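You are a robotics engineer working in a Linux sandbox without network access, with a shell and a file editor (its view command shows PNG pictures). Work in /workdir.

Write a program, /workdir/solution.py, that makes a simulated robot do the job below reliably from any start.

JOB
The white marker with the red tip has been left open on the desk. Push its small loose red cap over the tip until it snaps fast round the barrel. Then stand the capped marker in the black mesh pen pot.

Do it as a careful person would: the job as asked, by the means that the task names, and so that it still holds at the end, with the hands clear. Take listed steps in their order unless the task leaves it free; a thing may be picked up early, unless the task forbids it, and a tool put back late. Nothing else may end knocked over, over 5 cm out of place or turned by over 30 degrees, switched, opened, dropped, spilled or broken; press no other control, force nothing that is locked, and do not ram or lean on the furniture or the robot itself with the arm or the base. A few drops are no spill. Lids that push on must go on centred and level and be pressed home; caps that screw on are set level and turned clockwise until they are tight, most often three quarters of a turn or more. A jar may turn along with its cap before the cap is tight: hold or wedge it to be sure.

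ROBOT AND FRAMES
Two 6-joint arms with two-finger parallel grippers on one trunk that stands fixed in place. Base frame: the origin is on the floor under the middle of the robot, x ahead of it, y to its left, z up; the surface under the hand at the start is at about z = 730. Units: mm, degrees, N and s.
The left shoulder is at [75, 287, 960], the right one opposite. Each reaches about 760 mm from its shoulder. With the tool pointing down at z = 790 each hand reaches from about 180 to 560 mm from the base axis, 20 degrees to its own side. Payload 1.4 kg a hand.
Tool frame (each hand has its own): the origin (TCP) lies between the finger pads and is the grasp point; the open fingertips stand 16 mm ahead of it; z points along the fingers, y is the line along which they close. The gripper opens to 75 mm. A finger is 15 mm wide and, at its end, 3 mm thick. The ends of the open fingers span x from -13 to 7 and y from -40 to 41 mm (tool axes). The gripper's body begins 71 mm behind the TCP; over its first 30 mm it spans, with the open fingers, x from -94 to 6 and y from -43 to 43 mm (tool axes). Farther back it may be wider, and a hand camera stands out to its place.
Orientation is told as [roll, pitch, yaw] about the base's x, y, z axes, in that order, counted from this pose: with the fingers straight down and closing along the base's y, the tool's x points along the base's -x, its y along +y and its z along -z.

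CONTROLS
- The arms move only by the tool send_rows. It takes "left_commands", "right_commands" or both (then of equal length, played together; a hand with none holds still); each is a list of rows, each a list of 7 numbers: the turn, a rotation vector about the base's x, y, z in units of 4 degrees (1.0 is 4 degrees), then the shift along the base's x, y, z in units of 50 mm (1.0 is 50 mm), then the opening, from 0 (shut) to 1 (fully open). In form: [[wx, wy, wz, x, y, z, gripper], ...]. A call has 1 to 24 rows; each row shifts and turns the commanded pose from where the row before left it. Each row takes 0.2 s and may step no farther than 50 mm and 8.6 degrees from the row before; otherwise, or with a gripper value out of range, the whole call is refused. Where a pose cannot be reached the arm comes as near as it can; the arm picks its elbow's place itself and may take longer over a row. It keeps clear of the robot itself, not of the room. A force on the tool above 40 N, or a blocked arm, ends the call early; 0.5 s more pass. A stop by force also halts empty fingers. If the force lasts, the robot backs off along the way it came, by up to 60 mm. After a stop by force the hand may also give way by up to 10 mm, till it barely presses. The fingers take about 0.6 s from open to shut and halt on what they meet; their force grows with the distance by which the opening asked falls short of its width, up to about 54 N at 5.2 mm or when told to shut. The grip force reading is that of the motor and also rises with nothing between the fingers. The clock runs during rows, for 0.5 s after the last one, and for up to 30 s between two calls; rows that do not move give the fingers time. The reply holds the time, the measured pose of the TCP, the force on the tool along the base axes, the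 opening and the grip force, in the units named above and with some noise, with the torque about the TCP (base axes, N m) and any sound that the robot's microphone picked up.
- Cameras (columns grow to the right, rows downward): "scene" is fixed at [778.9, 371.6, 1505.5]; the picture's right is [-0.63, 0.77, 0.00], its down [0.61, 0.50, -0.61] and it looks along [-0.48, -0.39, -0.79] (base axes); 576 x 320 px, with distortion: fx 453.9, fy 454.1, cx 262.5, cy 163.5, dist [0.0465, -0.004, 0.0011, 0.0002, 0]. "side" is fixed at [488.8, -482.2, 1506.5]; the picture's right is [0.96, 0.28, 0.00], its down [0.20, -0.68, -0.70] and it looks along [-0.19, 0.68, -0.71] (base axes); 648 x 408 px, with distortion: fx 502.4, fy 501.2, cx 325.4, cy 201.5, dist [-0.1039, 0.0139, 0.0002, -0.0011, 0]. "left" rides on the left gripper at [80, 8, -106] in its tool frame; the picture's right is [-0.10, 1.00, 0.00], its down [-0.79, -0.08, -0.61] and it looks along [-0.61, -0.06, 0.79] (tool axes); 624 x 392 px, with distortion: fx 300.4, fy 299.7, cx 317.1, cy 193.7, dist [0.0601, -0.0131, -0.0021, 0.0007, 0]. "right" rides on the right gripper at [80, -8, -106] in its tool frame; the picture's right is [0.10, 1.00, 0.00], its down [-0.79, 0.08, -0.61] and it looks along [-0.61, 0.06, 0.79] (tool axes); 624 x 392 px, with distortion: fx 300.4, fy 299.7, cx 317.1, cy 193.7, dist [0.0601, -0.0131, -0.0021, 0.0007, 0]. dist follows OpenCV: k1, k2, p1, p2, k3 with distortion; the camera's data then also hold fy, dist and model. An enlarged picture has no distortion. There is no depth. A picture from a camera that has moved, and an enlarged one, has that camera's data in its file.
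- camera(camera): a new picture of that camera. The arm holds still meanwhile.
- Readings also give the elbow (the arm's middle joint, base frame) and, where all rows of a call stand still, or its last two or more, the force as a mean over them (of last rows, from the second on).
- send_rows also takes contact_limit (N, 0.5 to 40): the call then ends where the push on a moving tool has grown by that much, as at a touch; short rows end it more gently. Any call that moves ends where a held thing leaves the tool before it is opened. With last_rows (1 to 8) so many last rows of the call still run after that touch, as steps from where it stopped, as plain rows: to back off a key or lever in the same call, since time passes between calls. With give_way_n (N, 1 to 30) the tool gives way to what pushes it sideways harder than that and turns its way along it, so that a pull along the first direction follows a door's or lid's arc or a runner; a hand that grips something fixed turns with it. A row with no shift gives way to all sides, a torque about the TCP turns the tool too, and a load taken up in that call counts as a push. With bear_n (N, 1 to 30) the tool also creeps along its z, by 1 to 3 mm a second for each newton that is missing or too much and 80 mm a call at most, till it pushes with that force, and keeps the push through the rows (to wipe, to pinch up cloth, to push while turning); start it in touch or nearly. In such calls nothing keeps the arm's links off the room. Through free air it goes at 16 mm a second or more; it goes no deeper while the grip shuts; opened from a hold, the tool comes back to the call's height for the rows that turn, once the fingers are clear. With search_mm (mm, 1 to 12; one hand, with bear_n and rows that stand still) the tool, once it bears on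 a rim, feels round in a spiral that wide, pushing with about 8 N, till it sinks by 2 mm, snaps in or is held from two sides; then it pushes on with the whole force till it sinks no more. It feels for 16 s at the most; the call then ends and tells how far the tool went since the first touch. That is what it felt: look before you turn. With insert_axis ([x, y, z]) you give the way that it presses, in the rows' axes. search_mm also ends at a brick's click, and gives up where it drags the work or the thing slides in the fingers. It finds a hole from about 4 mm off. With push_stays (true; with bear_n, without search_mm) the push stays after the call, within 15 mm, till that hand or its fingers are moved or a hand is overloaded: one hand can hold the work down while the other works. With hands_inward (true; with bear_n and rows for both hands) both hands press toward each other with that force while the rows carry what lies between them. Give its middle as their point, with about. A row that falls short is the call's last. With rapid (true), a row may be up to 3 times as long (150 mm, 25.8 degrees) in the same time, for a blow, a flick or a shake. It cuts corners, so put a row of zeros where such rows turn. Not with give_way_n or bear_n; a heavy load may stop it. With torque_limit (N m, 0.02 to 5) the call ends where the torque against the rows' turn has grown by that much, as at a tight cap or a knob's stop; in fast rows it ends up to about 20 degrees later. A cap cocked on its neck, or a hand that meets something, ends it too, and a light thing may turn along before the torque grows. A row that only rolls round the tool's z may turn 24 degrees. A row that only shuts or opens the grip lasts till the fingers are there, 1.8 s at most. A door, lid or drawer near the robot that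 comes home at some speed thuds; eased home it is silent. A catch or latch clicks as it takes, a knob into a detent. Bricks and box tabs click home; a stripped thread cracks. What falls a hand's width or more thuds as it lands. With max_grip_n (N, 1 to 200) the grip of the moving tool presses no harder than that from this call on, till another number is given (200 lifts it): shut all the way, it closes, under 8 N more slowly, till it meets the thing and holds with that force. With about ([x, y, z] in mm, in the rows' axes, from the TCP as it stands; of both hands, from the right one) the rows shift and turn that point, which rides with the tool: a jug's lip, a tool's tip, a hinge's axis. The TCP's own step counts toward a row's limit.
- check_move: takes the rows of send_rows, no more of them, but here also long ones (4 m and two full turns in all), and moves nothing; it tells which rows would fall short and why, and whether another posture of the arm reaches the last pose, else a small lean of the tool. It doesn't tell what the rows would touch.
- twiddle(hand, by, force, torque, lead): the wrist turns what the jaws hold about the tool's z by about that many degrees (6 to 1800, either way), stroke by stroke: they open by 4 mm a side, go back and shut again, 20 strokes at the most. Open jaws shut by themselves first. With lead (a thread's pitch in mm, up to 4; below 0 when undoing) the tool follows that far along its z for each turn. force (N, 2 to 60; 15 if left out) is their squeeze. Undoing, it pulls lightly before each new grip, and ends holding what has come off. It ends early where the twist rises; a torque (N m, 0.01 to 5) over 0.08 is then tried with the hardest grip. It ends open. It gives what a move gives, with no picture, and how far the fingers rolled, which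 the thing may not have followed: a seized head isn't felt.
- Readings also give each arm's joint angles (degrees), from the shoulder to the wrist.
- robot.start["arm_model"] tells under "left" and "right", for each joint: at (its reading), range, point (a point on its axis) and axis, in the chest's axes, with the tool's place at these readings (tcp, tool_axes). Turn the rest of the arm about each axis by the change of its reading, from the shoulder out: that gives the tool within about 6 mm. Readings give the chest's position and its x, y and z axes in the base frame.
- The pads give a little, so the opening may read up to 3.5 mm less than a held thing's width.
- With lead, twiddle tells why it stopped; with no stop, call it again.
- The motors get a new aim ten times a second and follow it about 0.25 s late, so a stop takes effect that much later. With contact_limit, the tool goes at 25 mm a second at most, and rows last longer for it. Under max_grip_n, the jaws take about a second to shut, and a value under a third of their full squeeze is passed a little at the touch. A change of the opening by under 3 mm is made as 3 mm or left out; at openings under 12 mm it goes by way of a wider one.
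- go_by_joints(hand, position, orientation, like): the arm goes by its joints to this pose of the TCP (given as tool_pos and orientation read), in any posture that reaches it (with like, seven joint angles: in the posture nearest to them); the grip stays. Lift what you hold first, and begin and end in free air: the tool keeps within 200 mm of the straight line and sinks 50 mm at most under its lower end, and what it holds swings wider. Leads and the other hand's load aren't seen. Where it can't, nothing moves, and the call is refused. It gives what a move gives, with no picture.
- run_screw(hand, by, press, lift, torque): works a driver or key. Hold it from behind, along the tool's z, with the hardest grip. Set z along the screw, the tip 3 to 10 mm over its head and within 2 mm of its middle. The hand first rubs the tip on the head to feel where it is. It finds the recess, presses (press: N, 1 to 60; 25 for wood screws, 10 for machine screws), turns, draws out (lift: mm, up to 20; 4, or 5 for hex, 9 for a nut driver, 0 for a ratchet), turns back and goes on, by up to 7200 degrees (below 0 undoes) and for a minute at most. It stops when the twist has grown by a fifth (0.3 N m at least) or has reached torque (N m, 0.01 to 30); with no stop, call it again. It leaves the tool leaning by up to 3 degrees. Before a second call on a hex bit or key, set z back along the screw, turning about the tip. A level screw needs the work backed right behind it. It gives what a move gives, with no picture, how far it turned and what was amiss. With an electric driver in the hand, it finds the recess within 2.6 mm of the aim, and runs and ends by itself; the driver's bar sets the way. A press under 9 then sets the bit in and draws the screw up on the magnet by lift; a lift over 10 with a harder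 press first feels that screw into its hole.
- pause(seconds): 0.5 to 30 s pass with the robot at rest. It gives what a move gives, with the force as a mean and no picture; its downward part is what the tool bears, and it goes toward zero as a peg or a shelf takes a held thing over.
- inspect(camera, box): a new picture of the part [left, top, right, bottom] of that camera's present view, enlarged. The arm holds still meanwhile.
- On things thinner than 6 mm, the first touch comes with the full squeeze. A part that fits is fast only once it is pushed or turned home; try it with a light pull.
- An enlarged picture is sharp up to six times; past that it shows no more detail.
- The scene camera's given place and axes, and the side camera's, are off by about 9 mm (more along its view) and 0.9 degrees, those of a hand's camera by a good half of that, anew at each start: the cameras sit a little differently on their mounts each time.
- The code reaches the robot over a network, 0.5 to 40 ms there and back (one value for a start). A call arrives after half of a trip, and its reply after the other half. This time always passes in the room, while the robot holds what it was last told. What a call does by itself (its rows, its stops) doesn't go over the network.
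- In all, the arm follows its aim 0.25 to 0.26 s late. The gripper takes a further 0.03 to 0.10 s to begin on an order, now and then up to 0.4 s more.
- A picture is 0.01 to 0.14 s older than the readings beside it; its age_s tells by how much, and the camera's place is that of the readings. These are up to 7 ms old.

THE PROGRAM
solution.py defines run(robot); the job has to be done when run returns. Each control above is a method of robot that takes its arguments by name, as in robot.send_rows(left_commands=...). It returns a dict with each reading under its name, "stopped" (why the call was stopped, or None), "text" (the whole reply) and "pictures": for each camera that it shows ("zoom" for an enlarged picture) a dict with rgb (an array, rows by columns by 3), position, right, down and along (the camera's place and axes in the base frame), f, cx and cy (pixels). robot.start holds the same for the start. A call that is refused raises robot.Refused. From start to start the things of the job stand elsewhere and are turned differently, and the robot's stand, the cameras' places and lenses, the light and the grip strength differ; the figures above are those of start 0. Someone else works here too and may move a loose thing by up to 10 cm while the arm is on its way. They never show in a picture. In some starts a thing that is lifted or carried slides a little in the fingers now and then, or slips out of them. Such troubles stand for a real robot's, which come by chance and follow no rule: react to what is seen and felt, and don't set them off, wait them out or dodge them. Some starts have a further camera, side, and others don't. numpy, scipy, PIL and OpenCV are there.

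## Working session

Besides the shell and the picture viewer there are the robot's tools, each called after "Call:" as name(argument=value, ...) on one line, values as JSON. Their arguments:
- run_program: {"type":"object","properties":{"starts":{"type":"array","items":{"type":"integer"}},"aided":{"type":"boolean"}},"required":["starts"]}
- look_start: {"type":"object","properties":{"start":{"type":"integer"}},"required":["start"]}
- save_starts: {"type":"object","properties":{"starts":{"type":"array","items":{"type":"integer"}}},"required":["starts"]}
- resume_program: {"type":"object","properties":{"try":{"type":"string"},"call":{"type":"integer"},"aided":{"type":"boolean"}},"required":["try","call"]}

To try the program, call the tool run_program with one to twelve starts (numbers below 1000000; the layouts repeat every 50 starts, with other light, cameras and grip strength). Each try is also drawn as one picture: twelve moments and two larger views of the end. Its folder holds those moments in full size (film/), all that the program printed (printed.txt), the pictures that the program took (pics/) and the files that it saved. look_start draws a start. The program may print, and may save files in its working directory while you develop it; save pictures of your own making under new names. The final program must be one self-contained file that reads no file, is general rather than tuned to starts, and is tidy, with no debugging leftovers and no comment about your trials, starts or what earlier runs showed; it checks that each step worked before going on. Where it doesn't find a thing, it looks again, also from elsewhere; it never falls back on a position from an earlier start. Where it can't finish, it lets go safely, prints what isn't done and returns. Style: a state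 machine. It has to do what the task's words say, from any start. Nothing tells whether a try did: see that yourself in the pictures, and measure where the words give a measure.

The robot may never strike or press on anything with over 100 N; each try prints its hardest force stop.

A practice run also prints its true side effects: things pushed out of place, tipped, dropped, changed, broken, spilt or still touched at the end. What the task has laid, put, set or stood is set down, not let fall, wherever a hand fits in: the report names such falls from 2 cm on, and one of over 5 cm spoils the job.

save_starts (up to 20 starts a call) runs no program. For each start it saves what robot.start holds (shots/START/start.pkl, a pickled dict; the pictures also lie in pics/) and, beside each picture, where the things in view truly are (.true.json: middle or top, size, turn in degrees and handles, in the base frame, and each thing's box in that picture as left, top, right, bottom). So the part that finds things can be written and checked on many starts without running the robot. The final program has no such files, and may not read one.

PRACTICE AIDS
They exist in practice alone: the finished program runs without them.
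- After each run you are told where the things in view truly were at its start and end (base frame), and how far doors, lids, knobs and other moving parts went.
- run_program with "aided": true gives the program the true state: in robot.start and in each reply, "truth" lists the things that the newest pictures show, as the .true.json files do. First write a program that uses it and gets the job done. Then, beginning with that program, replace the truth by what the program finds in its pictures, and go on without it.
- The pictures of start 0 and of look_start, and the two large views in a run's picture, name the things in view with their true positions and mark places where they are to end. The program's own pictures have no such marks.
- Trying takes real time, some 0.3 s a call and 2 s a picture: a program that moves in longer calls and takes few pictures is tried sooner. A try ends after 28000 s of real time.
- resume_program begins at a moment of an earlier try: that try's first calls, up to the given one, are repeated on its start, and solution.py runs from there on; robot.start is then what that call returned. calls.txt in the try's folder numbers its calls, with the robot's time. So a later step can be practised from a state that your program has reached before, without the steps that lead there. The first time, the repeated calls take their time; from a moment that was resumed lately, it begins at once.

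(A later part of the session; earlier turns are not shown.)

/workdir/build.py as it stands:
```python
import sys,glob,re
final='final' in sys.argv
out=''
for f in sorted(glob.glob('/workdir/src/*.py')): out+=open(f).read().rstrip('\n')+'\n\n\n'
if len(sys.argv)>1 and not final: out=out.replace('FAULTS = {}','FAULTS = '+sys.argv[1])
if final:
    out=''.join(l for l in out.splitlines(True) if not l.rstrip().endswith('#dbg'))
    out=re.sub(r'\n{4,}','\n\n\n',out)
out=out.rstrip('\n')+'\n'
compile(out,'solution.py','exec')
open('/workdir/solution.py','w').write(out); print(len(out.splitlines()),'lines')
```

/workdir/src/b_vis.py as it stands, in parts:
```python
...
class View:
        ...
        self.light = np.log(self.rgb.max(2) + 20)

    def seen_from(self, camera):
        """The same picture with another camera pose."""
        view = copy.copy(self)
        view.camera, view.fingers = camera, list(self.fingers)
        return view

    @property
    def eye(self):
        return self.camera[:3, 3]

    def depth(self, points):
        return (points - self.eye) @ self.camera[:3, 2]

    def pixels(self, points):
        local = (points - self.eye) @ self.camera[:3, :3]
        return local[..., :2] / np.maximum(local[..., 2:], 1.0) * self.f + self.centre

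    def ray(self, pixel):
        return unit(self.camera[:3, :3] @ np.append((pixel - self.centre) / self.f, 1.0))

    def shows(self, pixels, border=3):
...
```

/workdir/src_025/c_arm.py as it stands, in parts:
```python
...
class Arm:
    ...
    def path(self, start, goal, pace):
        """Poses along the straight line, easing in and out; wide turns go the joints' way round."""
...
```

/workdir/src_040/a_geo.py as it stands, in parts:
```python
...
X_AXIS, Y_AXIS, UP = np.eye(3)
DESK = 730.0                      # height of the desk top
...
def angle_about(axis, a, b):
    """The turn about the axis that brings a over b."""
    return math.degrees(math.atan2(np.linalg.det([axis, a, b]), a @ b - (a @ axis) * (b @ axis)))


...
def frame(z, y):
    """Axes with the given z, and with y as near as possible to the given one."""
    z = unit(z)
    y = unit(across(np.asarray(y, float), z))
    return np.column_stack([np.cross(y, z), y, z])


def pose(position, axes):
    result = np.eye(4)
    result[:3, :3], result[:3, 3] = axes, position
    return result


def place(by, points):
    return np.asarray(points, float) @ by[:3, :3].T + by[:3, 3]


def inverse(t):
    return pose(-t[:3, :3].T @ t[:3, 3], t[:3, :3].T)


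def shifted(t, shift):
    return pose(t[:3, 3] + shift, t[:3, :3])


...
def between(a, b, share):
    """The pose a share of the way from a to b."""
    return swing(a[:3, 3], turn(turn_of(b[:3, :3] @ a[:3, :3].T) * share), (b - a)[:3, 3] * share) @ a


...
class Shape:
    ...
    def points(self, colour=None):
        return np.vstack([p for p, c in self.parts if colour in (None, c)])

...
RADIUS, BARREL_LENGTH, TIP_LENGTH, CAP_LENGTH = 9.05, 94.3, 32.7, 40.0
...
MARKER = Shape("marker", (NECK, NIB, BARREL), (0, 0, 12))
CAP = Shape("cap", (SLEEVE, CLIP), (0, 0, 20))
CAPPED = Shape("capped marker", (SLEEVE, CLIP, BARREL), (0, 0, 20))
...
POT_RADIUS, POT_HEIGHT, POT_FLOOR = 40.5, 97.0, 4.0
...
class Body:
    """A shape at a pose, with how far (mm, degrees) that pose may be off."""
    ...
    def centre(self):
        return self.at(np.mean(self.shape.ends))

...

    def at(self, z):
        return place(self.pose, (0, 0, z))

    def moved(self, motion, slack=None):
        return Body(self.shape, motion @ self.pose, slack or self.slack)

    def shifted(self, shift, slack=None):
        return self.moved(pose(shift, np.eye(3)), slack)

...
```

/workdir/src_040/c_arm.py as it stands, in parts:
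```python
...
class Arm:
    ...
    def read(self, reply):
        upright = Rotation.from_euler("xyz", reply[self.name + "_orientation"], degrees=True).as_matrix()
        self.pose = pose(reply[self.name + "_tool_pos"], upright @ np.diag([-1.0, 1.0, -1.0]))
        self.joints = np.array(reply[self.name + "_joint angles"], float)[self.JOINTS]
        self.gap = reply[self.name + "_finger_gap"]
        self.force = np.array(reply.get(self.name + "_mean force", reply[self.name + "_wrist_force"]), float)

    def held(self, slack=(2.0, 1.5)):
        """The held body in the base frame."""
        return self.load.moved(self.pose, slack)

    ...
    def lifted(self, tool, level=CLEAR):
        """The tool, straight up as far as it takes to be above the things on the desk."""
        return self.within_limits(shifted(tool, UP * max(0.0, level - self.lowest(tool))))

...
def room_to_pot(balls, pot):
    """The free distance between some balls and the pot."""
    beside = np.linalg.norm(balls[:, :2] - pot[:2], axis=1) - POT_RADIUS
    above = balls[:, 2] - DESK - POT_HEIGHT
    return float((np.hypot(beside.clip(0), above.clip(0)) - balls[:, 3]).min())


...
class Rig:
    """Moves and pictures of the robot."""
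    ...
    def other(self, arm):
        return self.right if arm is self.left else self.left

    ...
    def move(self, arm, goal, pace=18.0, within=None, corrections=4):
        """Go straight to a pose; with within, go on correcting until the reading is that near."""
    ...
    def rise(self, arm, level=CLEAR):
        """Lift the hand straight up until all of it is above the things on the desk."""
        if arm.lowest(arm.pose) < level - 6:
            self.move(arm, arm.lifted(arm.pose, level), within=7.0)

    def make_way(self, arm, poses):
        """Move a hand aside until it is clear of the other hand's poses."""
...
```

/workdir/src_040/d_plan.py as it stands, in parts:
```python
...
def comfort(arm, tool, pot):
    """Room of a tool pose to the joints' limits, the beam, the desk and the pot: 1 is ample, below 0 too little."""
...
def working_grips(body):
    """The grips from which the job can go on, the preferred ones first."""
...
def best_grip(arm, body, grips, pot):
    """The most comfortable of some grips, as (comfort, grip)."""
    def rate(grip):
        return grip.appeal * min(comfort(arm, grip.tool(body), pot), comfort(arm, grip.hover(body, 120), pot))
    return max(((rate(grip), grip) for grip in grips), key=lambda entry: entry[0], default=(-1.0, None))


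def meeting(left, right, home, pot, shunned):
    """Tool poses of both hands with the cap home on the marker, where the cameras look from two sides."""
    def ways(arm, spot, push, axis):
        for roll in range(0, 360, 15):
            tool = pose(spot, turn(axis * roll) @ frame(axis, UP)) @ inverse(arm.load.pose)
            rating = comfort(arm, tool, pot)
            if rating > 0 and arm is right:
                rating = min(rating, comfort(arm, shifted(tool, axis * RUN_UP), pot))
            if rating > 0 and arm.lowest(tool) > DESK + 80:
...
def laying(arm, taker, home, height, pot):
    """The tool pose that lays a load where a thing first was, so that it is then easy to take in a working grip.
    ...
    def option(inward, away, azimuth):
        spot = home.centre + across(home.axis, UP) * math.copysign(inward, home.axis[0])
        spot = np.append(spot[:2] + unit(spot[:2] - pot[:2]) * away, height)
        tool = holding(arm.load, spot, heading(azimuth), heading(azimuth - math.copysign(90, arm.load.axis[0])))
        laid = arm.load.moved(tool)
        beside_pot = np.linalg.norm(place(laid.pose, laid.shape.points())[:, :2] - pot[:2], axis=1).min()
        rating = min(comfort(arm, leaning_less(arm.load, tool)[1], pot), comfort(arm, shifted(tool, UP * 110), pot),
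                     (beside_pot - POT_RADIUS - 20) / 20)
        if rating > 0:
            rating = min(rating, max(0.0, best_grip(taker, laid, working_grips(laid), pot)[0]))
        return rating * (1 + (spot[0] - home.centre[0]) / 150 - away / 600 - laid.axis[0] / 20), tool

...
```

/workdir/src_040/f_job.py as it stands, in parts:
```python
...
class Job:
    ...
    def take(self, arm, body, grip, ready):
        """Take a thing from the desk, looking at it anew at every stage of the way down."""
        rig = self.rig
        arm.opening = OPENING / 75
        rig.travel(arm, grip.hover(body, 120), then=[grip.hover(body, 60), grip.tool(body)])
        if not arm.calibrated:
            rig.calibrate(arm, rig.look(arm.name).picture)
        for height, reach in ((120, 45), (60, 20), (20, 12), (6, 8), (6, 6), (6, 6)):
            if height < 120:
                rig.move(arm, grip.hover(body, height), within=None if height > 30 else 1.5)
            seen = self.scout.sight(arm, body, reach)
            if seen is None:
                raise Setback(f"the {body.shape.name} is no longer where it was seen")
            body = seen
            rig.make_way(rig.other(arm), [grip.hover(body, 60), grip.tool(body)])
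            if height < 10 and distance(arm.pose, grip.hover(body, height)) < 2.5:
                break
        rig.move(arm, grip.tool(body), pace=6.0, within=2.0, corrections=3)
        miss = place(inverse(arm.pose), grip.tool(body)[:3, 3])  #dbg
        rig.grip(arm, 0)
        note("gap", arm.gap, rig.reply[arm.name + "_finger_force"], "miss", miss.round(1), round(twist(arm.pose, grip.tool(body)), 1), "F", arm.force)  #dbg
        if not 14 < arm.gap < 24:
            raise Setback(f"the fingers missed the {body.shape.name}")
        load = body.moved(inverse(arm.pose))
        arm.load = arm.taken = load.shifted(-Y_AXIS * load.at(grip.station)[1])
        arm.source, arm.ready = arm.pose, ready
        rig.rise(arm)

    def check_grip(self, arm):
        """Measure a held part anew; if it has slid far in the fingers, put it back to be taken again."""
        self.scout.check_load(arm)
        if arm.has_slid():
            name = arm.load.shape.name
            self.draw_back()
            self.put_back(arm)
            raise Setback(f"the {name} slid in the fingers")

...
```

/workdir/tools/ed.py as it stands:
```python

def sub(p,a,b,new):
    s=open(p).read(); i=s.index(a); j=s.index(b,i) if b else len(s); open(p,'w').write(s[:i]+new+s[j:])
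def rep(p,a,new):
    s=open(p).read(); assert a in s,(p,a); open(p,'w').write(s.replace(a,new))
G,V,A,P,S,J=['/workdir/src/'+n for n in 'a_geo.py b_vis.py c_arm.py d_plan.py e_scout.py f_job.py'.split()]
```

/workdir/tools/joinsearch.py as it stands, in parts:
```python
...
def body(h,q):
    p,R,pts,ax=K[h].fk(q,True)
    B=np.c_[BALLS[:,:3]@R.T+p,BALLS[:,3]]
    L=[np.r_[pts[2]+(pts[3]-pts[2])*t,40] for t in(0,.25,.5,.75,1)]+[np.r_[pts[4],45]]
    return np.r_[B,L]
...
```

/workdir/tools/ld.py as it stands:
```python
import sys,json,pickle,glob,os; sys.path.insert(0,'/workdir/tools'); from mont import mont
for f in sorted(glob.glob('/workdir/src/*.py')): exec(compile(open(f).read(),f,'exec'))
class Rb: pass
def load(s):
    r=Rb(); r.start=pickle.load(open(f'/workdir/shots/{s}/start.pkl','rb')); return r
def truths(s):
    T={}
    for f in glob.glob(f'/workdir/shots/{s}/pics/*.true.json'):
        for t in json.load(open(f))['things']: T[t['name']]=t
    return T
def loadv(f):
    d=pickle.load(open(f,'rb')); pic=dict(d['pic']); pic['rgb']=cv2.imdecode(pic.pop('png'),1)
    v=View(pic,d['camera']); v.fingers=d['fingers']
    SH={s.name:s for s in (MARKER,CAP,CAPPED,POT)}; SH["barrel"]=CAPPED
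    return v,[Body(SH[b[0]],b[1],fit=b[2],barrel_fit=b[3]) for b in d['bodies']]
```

View /workdir/runs/042_start166/film.png

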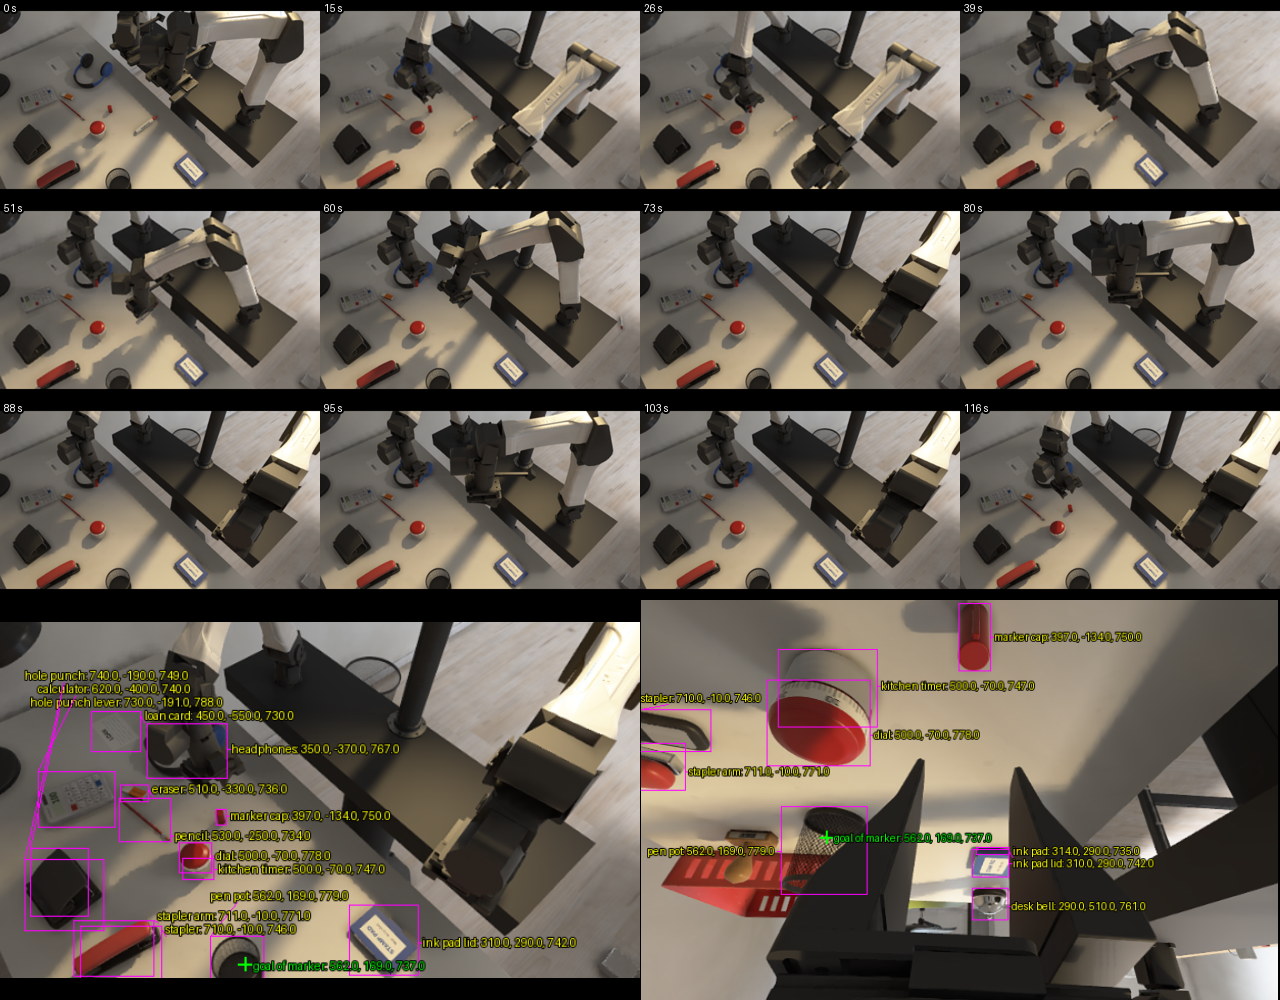

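```bash
cd /workdir && cat > tools/slips.py <<'E'
exec(open('/workdir/tools/ld.py').read())
import re
pat=sys.argv[1] if len(sys.argv)>1 else '0[34]*'
for r in sorted(glob.glob(f'/workdir/runs/{pat}/log.txt')):
    if int(r.split('/')[3][:3])<33: continue
    L=open(r).read().split('\n'); d=os.path.dirname(r)
    if not any('slipped out' in l for l in L): continue
    fs=sorted(glob.glob(d+'/v*_sight.pkl')); k=-1; last=None; pend=None; state=''; home=None; held=0; stop=''
    for i,l in enumerate(L):
        if l.startswith('=='): state=l.split()[1]; stop=''; held=0
        if l.startswith('held'): held+=1
        if l.startswith('STOP'): stop=l[16:23]
        if l.startswith('sight'):
            k+=1
            b=pickle.load(open(fs[k],'rb'))['bodies'][0]
            if b[0]!='cap' and b[2]>0.6 and state.startswith('take'):
                B=Body({'marker':MARKER,'capped marker':CAPPED}[b[0]],b[1])
                if home is None: home=B.centre
                if pend: print(pend,'->',(B.centre-home)[:2].round(),'az',round(angle_about(UP,X_AXIS,B.axis)),'went',(B.centre-last.centre)[:2].round()); pend=None
                last=B
        if 'slipped out' in l and 'the cap slipped' not in l:
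            thud=sum(x.count('thud') for x in L[i-3:i+4])
            pend=f"{d[14:]} {state} {stop} held{held} thud{thud} from {(last.centre-home)[:2].round()} az {round(angle_about(UP,X_AXIS,last.axis))}"
    if pend: print(pend,'-> LOST')
E
python3 tools/slips.py
```

```text
033_start73 take_capped row 6 ( held0 thud0 from [12.  7.] az -155 -> [11.  6.] az -155 went [-0. -2.]
033_start77 take_marker row 6 ( held0 thud0 from [2. 8.] az -178 -> [2. 4.] az -178 went [ 0. -5.]
033_start77 take_capped row 8 ( held0 thud0 from [15. -7.] az 45 -> [-17.  21.] az 46 went [-32.  28.]
033_start77 take_capped row 6 ( held0 thud0 from [-18.  25.] az 45 -> [-23.  23.] az 45 went [-5. -2.]
034_start83 line_up row 18  held0 thud1 from [-3.  2.] az -179 -> [68. 52.] az -106 went [71. 50.]
034_start85 take_capped row 8 ( held0 thud1 from [-12.   3.] az 52 -> [ 156. -285.] az -63 went [ 167. -288.]
034_start86 turn_round row 11  held1 thud1 from [-8. -1.] az -176 -> [-48.  35.] az 57 went [-40.  36.]
034_start89 carry_to_pot row 12  held1 thud1 from [-2.  7.] az 54 -> [ 156. -291.] az -63 went [ 159. -298.]
034_start91 take_capped row 6 ( held0 thud0 from [-6.  7.] az -145 -> [ 18. -23.] az -145 went [ 24. -30.]
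034_start91 take_capped row 10  held0 thud0 from [ 17. -24.] az -145 -> [ 44. -61.] az -141 went [ 27. -37.]
035_start100 line_up row 17  held0 thud0 from [1. 3.] az -179 -> [ 74. -55.] az -82 went [ 73. -58.]
035_start93 take_capped row 7 ( held0 thud0 from [56. 10.] az -140 -> [21. 67.] az -142 went [-35.  57.]
035_start93 take_capped row 10  held0 thud0 from [17. 68.] az -141 -> [13. 69.] az -138 went [-4.  1.]
036_start103 take_capped row 7 ( held0 thud0 from [1. 1.] az -146 -> [ 29. -26.] az -142 went [ 29. -26.]
036_start105 turn_round row 16  held1 thud2 from [ 5. -2.] az -179 -> [31. -2.] az -162 went [26.  1.]
037_start116 take_marker row 7 ( held0 thud0 from [-0. -2.] az 179 -> [-1. -5.] az 178 went [-1. -3.]
037_start116 take_marker row 7 ( held0 thud0 from [-3. -8.] az 178 -> [-12.  -1.] az 179 went [-8.  7.]
037_start121 take_capped row 8 ( held0 thud0 from [54.  3.] az -150 -> [26. 58.] az -153 went [-28.  54.]
038_start132 take_capped row 7 ( held0 thud0 from [ 61. -29.] az -139 -> [ 80. -80.] az -140 went [ 18. -51.]
038_start132 take_capped  held0 thud2 from [ 79. -80.] az -140 -> [ 83. -59.] az -143 went [ 4. 22.]
039_start136 take_marker  held0 thud0 from [69. 18.] az 179 -> LOST
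039_start140 take_capped row 8 ( held0 thud0 from [-0.  3.] az -150 -> [3. 2.] az -146 went [ 3. -1.]
039_start145 take_capped row 11  held0 thud1 from [65. 19.] az -150 -> [ 95. -14.] az -139 went [ 29. -33.]
039_start146 take_capped row 8 ( held0 thud0 from [ 1. -2.] az -150 -> [ 31. -36.] az -147 went [ 30. -34.]
039_start146 take_capped row 10  held0 thud0 from [ 30. -39.] az -147 -> [-26. -16.] az -148 went [-55.  23.]
041_start156 line_up row 15  held0 thud1 from [ 7. -2.] az -178 -> [-3. -8.] az -123 went [-10.  -5.]
041_start156 take_capped row 7 ( held0 thud0 from [29. 10.] az -141 -> [21. 20.] az -142 went [-8. 10.]
041_start156 take_capped row 10  held0 thud0 from [27. 16.] az -142 -> [1. 6.] az -141 went [-26. -10.]
042_start166 take_marker row 7 ( held2 thud3 from [-1. -1.] az 179 -> LOST
042_start168 take_capped row 6 ( held0 thud0 from [51.  4.] az -140 -> [ 78. -30.] az -141 went [ 27. -34.]
042_start169 take_capped row 6 ( held0 thud0 from [54. 22.] az -141 -> [79.  5.] az -138 went [ 25. -17.]
042_start170 take_capped row 10  held0 thud0 from [53. 16.] az -155 -> [28. 10.] az -155 went [-25.  -6.]
042_start175 take_capped row 7 ( held0 thud0 from [62. -2.] az -160 -> [60.  2.] az -161 went [-3.  4.]
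042_start175 take_capped row 6 ( held0 thud0 from [61.  2.] az -161 -> [ 80. -29.] az -154 went [ 18. -31.]
```

```bash
cd /workdir && cp -r src src_042 && cat > /tmp/e5.py <<'E'
exec(open('/workdir/tools/ed.py').read())
rep(G,'''    def at(self, z):
''','''    @property
    def balls(self):
        """Balls (x, y, z, radius) along a marker or a cap."""
        return np.array([[*self.at(z), RADIUS] for z in np.linspace(*self.shape.ends, 7)])

    def at(self, z):
''')
rep(P,'''        beside_pot = np.linalg.norm(place(laid.pose, laid.shape.points())[:, :2] - pot[:2], axis=1).min()
''','')
rep(P,'(beside_pot - POT_RADIUS - 20) / 20)','(room_to_pot(laid.balls, pot) - 15) / 20)')
rep(P,'''def meeting(''','''def lifting(arm, home, pot):
    """Where a hand lifts a marker to: up, and in from the desk's near edge as far as the pot and its reach allow."""
    top = arm.lifted(arm.pose)
    for inward in np.arange(min(110.0, home.centre[0] + 80 - arm.held().centre[0]), 0, -15):
        goal = shifted(top, X_AXIS * inward)
        way = [between(arm.pose, goal, share) for share in np.linspace(0.2, 1, 9)]
        if all(comfort(arm, tool, pot) > 0.3 and room_to_pot(arm.load.moved(tool).balls, pot) > 25 for tool in way):
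            return goal
    return top


def meeting(''')
rep(J,'''        arm.source, arm.ready = arm.pose, ready
        rig.rise(arm)
''','''        arm.source, arm.ready = arm.pose, ready
        if body.shape is not CAP:
            note("lifting", (lifting(arm, self.homes[MARKER], self.pot) - arm.pose)[:3, 3].round(), (arm.held().centre - self.homes[MARKER].centre).round())  #dbg
            top = lifting(arm, self.homes[MARKER], self.pot)
            rig.make_way(rig.other(arm), [top])
            rig.move(arm, top)
        rig.rise(arm)
''')
E
python3 /tmp/e5.py && cat > tools/t45.py <<'E'
exec(open('/workdir/tools/ld.py').read())
note=lambda *a:None
for s in range(0,50,2):
    if not os.path.exists(f'/workdir/shots/{s}'): continue
    r=load(s); T=truths(s); rig=Rig(r); arm=rig.left
    if 'pen pot' not in T or 'marker' not in T: continue
    c=lambda t: np.array(t.get('centre') or t['middle'],float)
    pot=np.append(c(T['pen pot'])[:2],DESK); m=c(T['marker'])
    home=Body(MARKER,pose(m+(-30.8,0,0),frame(-X_AXIS,UP)))
    rating,grip=best_grip(arm,home,working_grips(home),pot)
    arm.pose=grip.tool(home); arm.load=home.moved(inverse(arm.pose))
    a=(lifting(arm,home,pot)-arm.pose)[:3,3].round()
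    arm.load=Body(CAPPED,arm.load.pose)
    tool=laying(arm,arm,home,739,pot); laid=arm.load.moved(tool)
    rating,grip=best_grip(arm,laid,working_grips(laid),pot)
    arm.pose=grip.tool(laid); arm.load=laid.moved(inverse(arm.pose))
    print(s,m,(pot-m)[:2],'bare',a,'laid',(laid.centre-m)[:2].round(),round(angle_about(UP,X_AXIS,laid.axis)),round(rating,2),grip.lean,'capped',(lifting(arm,home,pot)-arm.pose)[:3,3].round())
E
python3 tools/t45.py
```

```text
0 [317.  29. 739.] [248. 169.] bare [ 80.  -0. 116.] laid [55.  0.] -155 1.0 -20 capped [ 25.  -0. 116.]
2 [417.  29. 739.] [213.  47.] bare [ 20.  -0. 116.] laid [0. 0.] -150 1.0 -20 capped [ 80.  -0. 116.]
4 [367.  29. 739.] [254. 124.] bare [ 80.   0. 116.] laid [55.  0.] -150 1.0 -20 capped [ 25.   0. 116.]
6 [366. -21. 739.] [260.  51.] bare [ 35.  -0. 116.] laid [30.  0.] -145 1.0 -20 capped [ 50.  -0. 116.]
8 [417.  29. 739.] [232. 188.] bare [ 20.  -0. 116.] laid [0. 0.] -150 1.0 -20 capped [ 80.  -0. 116.]
10 [366. -21. 739.] [ 92. 201.] bare [ 35.   0. 116.] laid [30.  0.] -145 1.0 -20 capped [ 50.   0. 116.]
12 [317.  29. 739.] [142. 127.] bare [ 80.   0. 116.] laid [ 38. -25.] -140 1.0 -20 capped [ 42.   0. 116.]
14 [366. -21. 739.] [ 99. 197.] bare [ 35.   0. 116.] laid [30.  0.] -145 1.0 -20 capped [ 50.   0. 116.]
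16 [316.  29. 739.] [246. 140.] bare [ 80.   0. 116.] laid [55.  0.] -155 1.0 -20 capped [ 25.   0. 116.]
18 [367.  29. 739.] [255.  13.] bare [ 80.  -0. 116.] laid [55.  0.] -150 1.0 -20 capped [ 25.  -0. 116.]
20 [366. -21. 739.] [256.  25.] bare [ 35.  -0. 116.] laid [30.  0.] -145 1.0 -20 capped [ 50.  -0. 116.]
22 [366. -21. 739.] [120. 195.] bare [ 35.   0. 116.] laid [30.  0.] -145 1.0 -20 capped [ 50.   0. 116.]
24 [416. -21. 739.] [306. 111.] bare [ 35.   0. 116.] laid [0. 0.] -155 1.0 -20 capped [ 80.   0. 116.]
26 [417.  29. 739.] [105. 114.] bare [ 65.  -0. 116.] laid [ 14. -25.] -150 1.0 -20 capped [ 66.  -0. 116.]
28 [366.  29. 739.] [318.  72.] bare [ 80.   0. 116.] laid [55.  0.] -150 1.0 -20 capped [ 25.   0. 116.]
30 [366.  29. 739.] [199.  64.] bare [ 80.  -0. 116.] laid [30.  0.] -155 1.0 -20 capped [ 50.  -0. 116.]
32 [367.  29. 739.] [261. 218.] bare [ 80.  -0. 116.] laid [55.  0.] -150 1.0 -20 capped [ 25.  -0. 116.]
34 [366. -21. 739.] [277.  60.] bare [ 35.   0. 116.] laid [30.  0.] -145 1.0 -20 capped [ 50.   0. 116.]
36 [417.  29. 739.] [223. 209.] bare [ 20.  -0. 116.] laid [0. 0.] -150 1.0 -20 capped [ 80.  -0. 116.]
38 [316.  29. 739.] [214. 123.] bare [ 80.   0. 116.] laid [55.  0.] -155 1.0 -20 capped [ 25.   0. 116.]
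40 [366. -21. 739.] [169. 184.] bare [ 35.  -0. 116.] laid [30.  0.] -145 1.0 -20 capped [ 50.  -0. 116.]
42 [417.  29. 739.] [140.  54.] bare [ 20.   0. 116.] laid [ 0. -0.] -145 1.0 -20 capped [  5.   0. 116.]
44 [366.  29. 739.] [140. 113.] bare [ 80.   0. 116.] laid [ 37. -24.] -155 1.0 -20 capped [ 43.   0. 116.]
46 [417.  29. 739.] [107. 123.] bare [ 20.   0. 116.] laid [0. 0.] -135 1.0 -20 capped [ 80.   0. 116.]
48 [316. -21. 739.] [344. 109.] bare [ 80.  -0. 116.] laid [55.  0.] -155 1.0 -20 capped [ 25.  -0. 116.]
```

```bash
cd /workdir && cat > /tmp/e6.py <<'E'
exec(open('/workdir/tools/ed.py').read())
sub(J,'''        if body.shape is not CAP:
            note("lifting"''','''
    def check_grip''','''        top = arm.lifted(arm.pose) if body.shape is CAP else lifting(arm, self.homes[MARKER], self.pot)
        note("lifting", (top - arm.pose)[:3, 3].round(), arm.held().centre.round())  #dbg
        rig.make_way(rig.other(arm), [top])
        rig.move(arm, top, within=7.0)
''')
rep(P,'home.centre[0] + 80 - arm.held()','home.centre[0] + 100 - arm.held()')
E
python3 /tmp/e6.py && python3 build.py
```

```text
1780 lines
```

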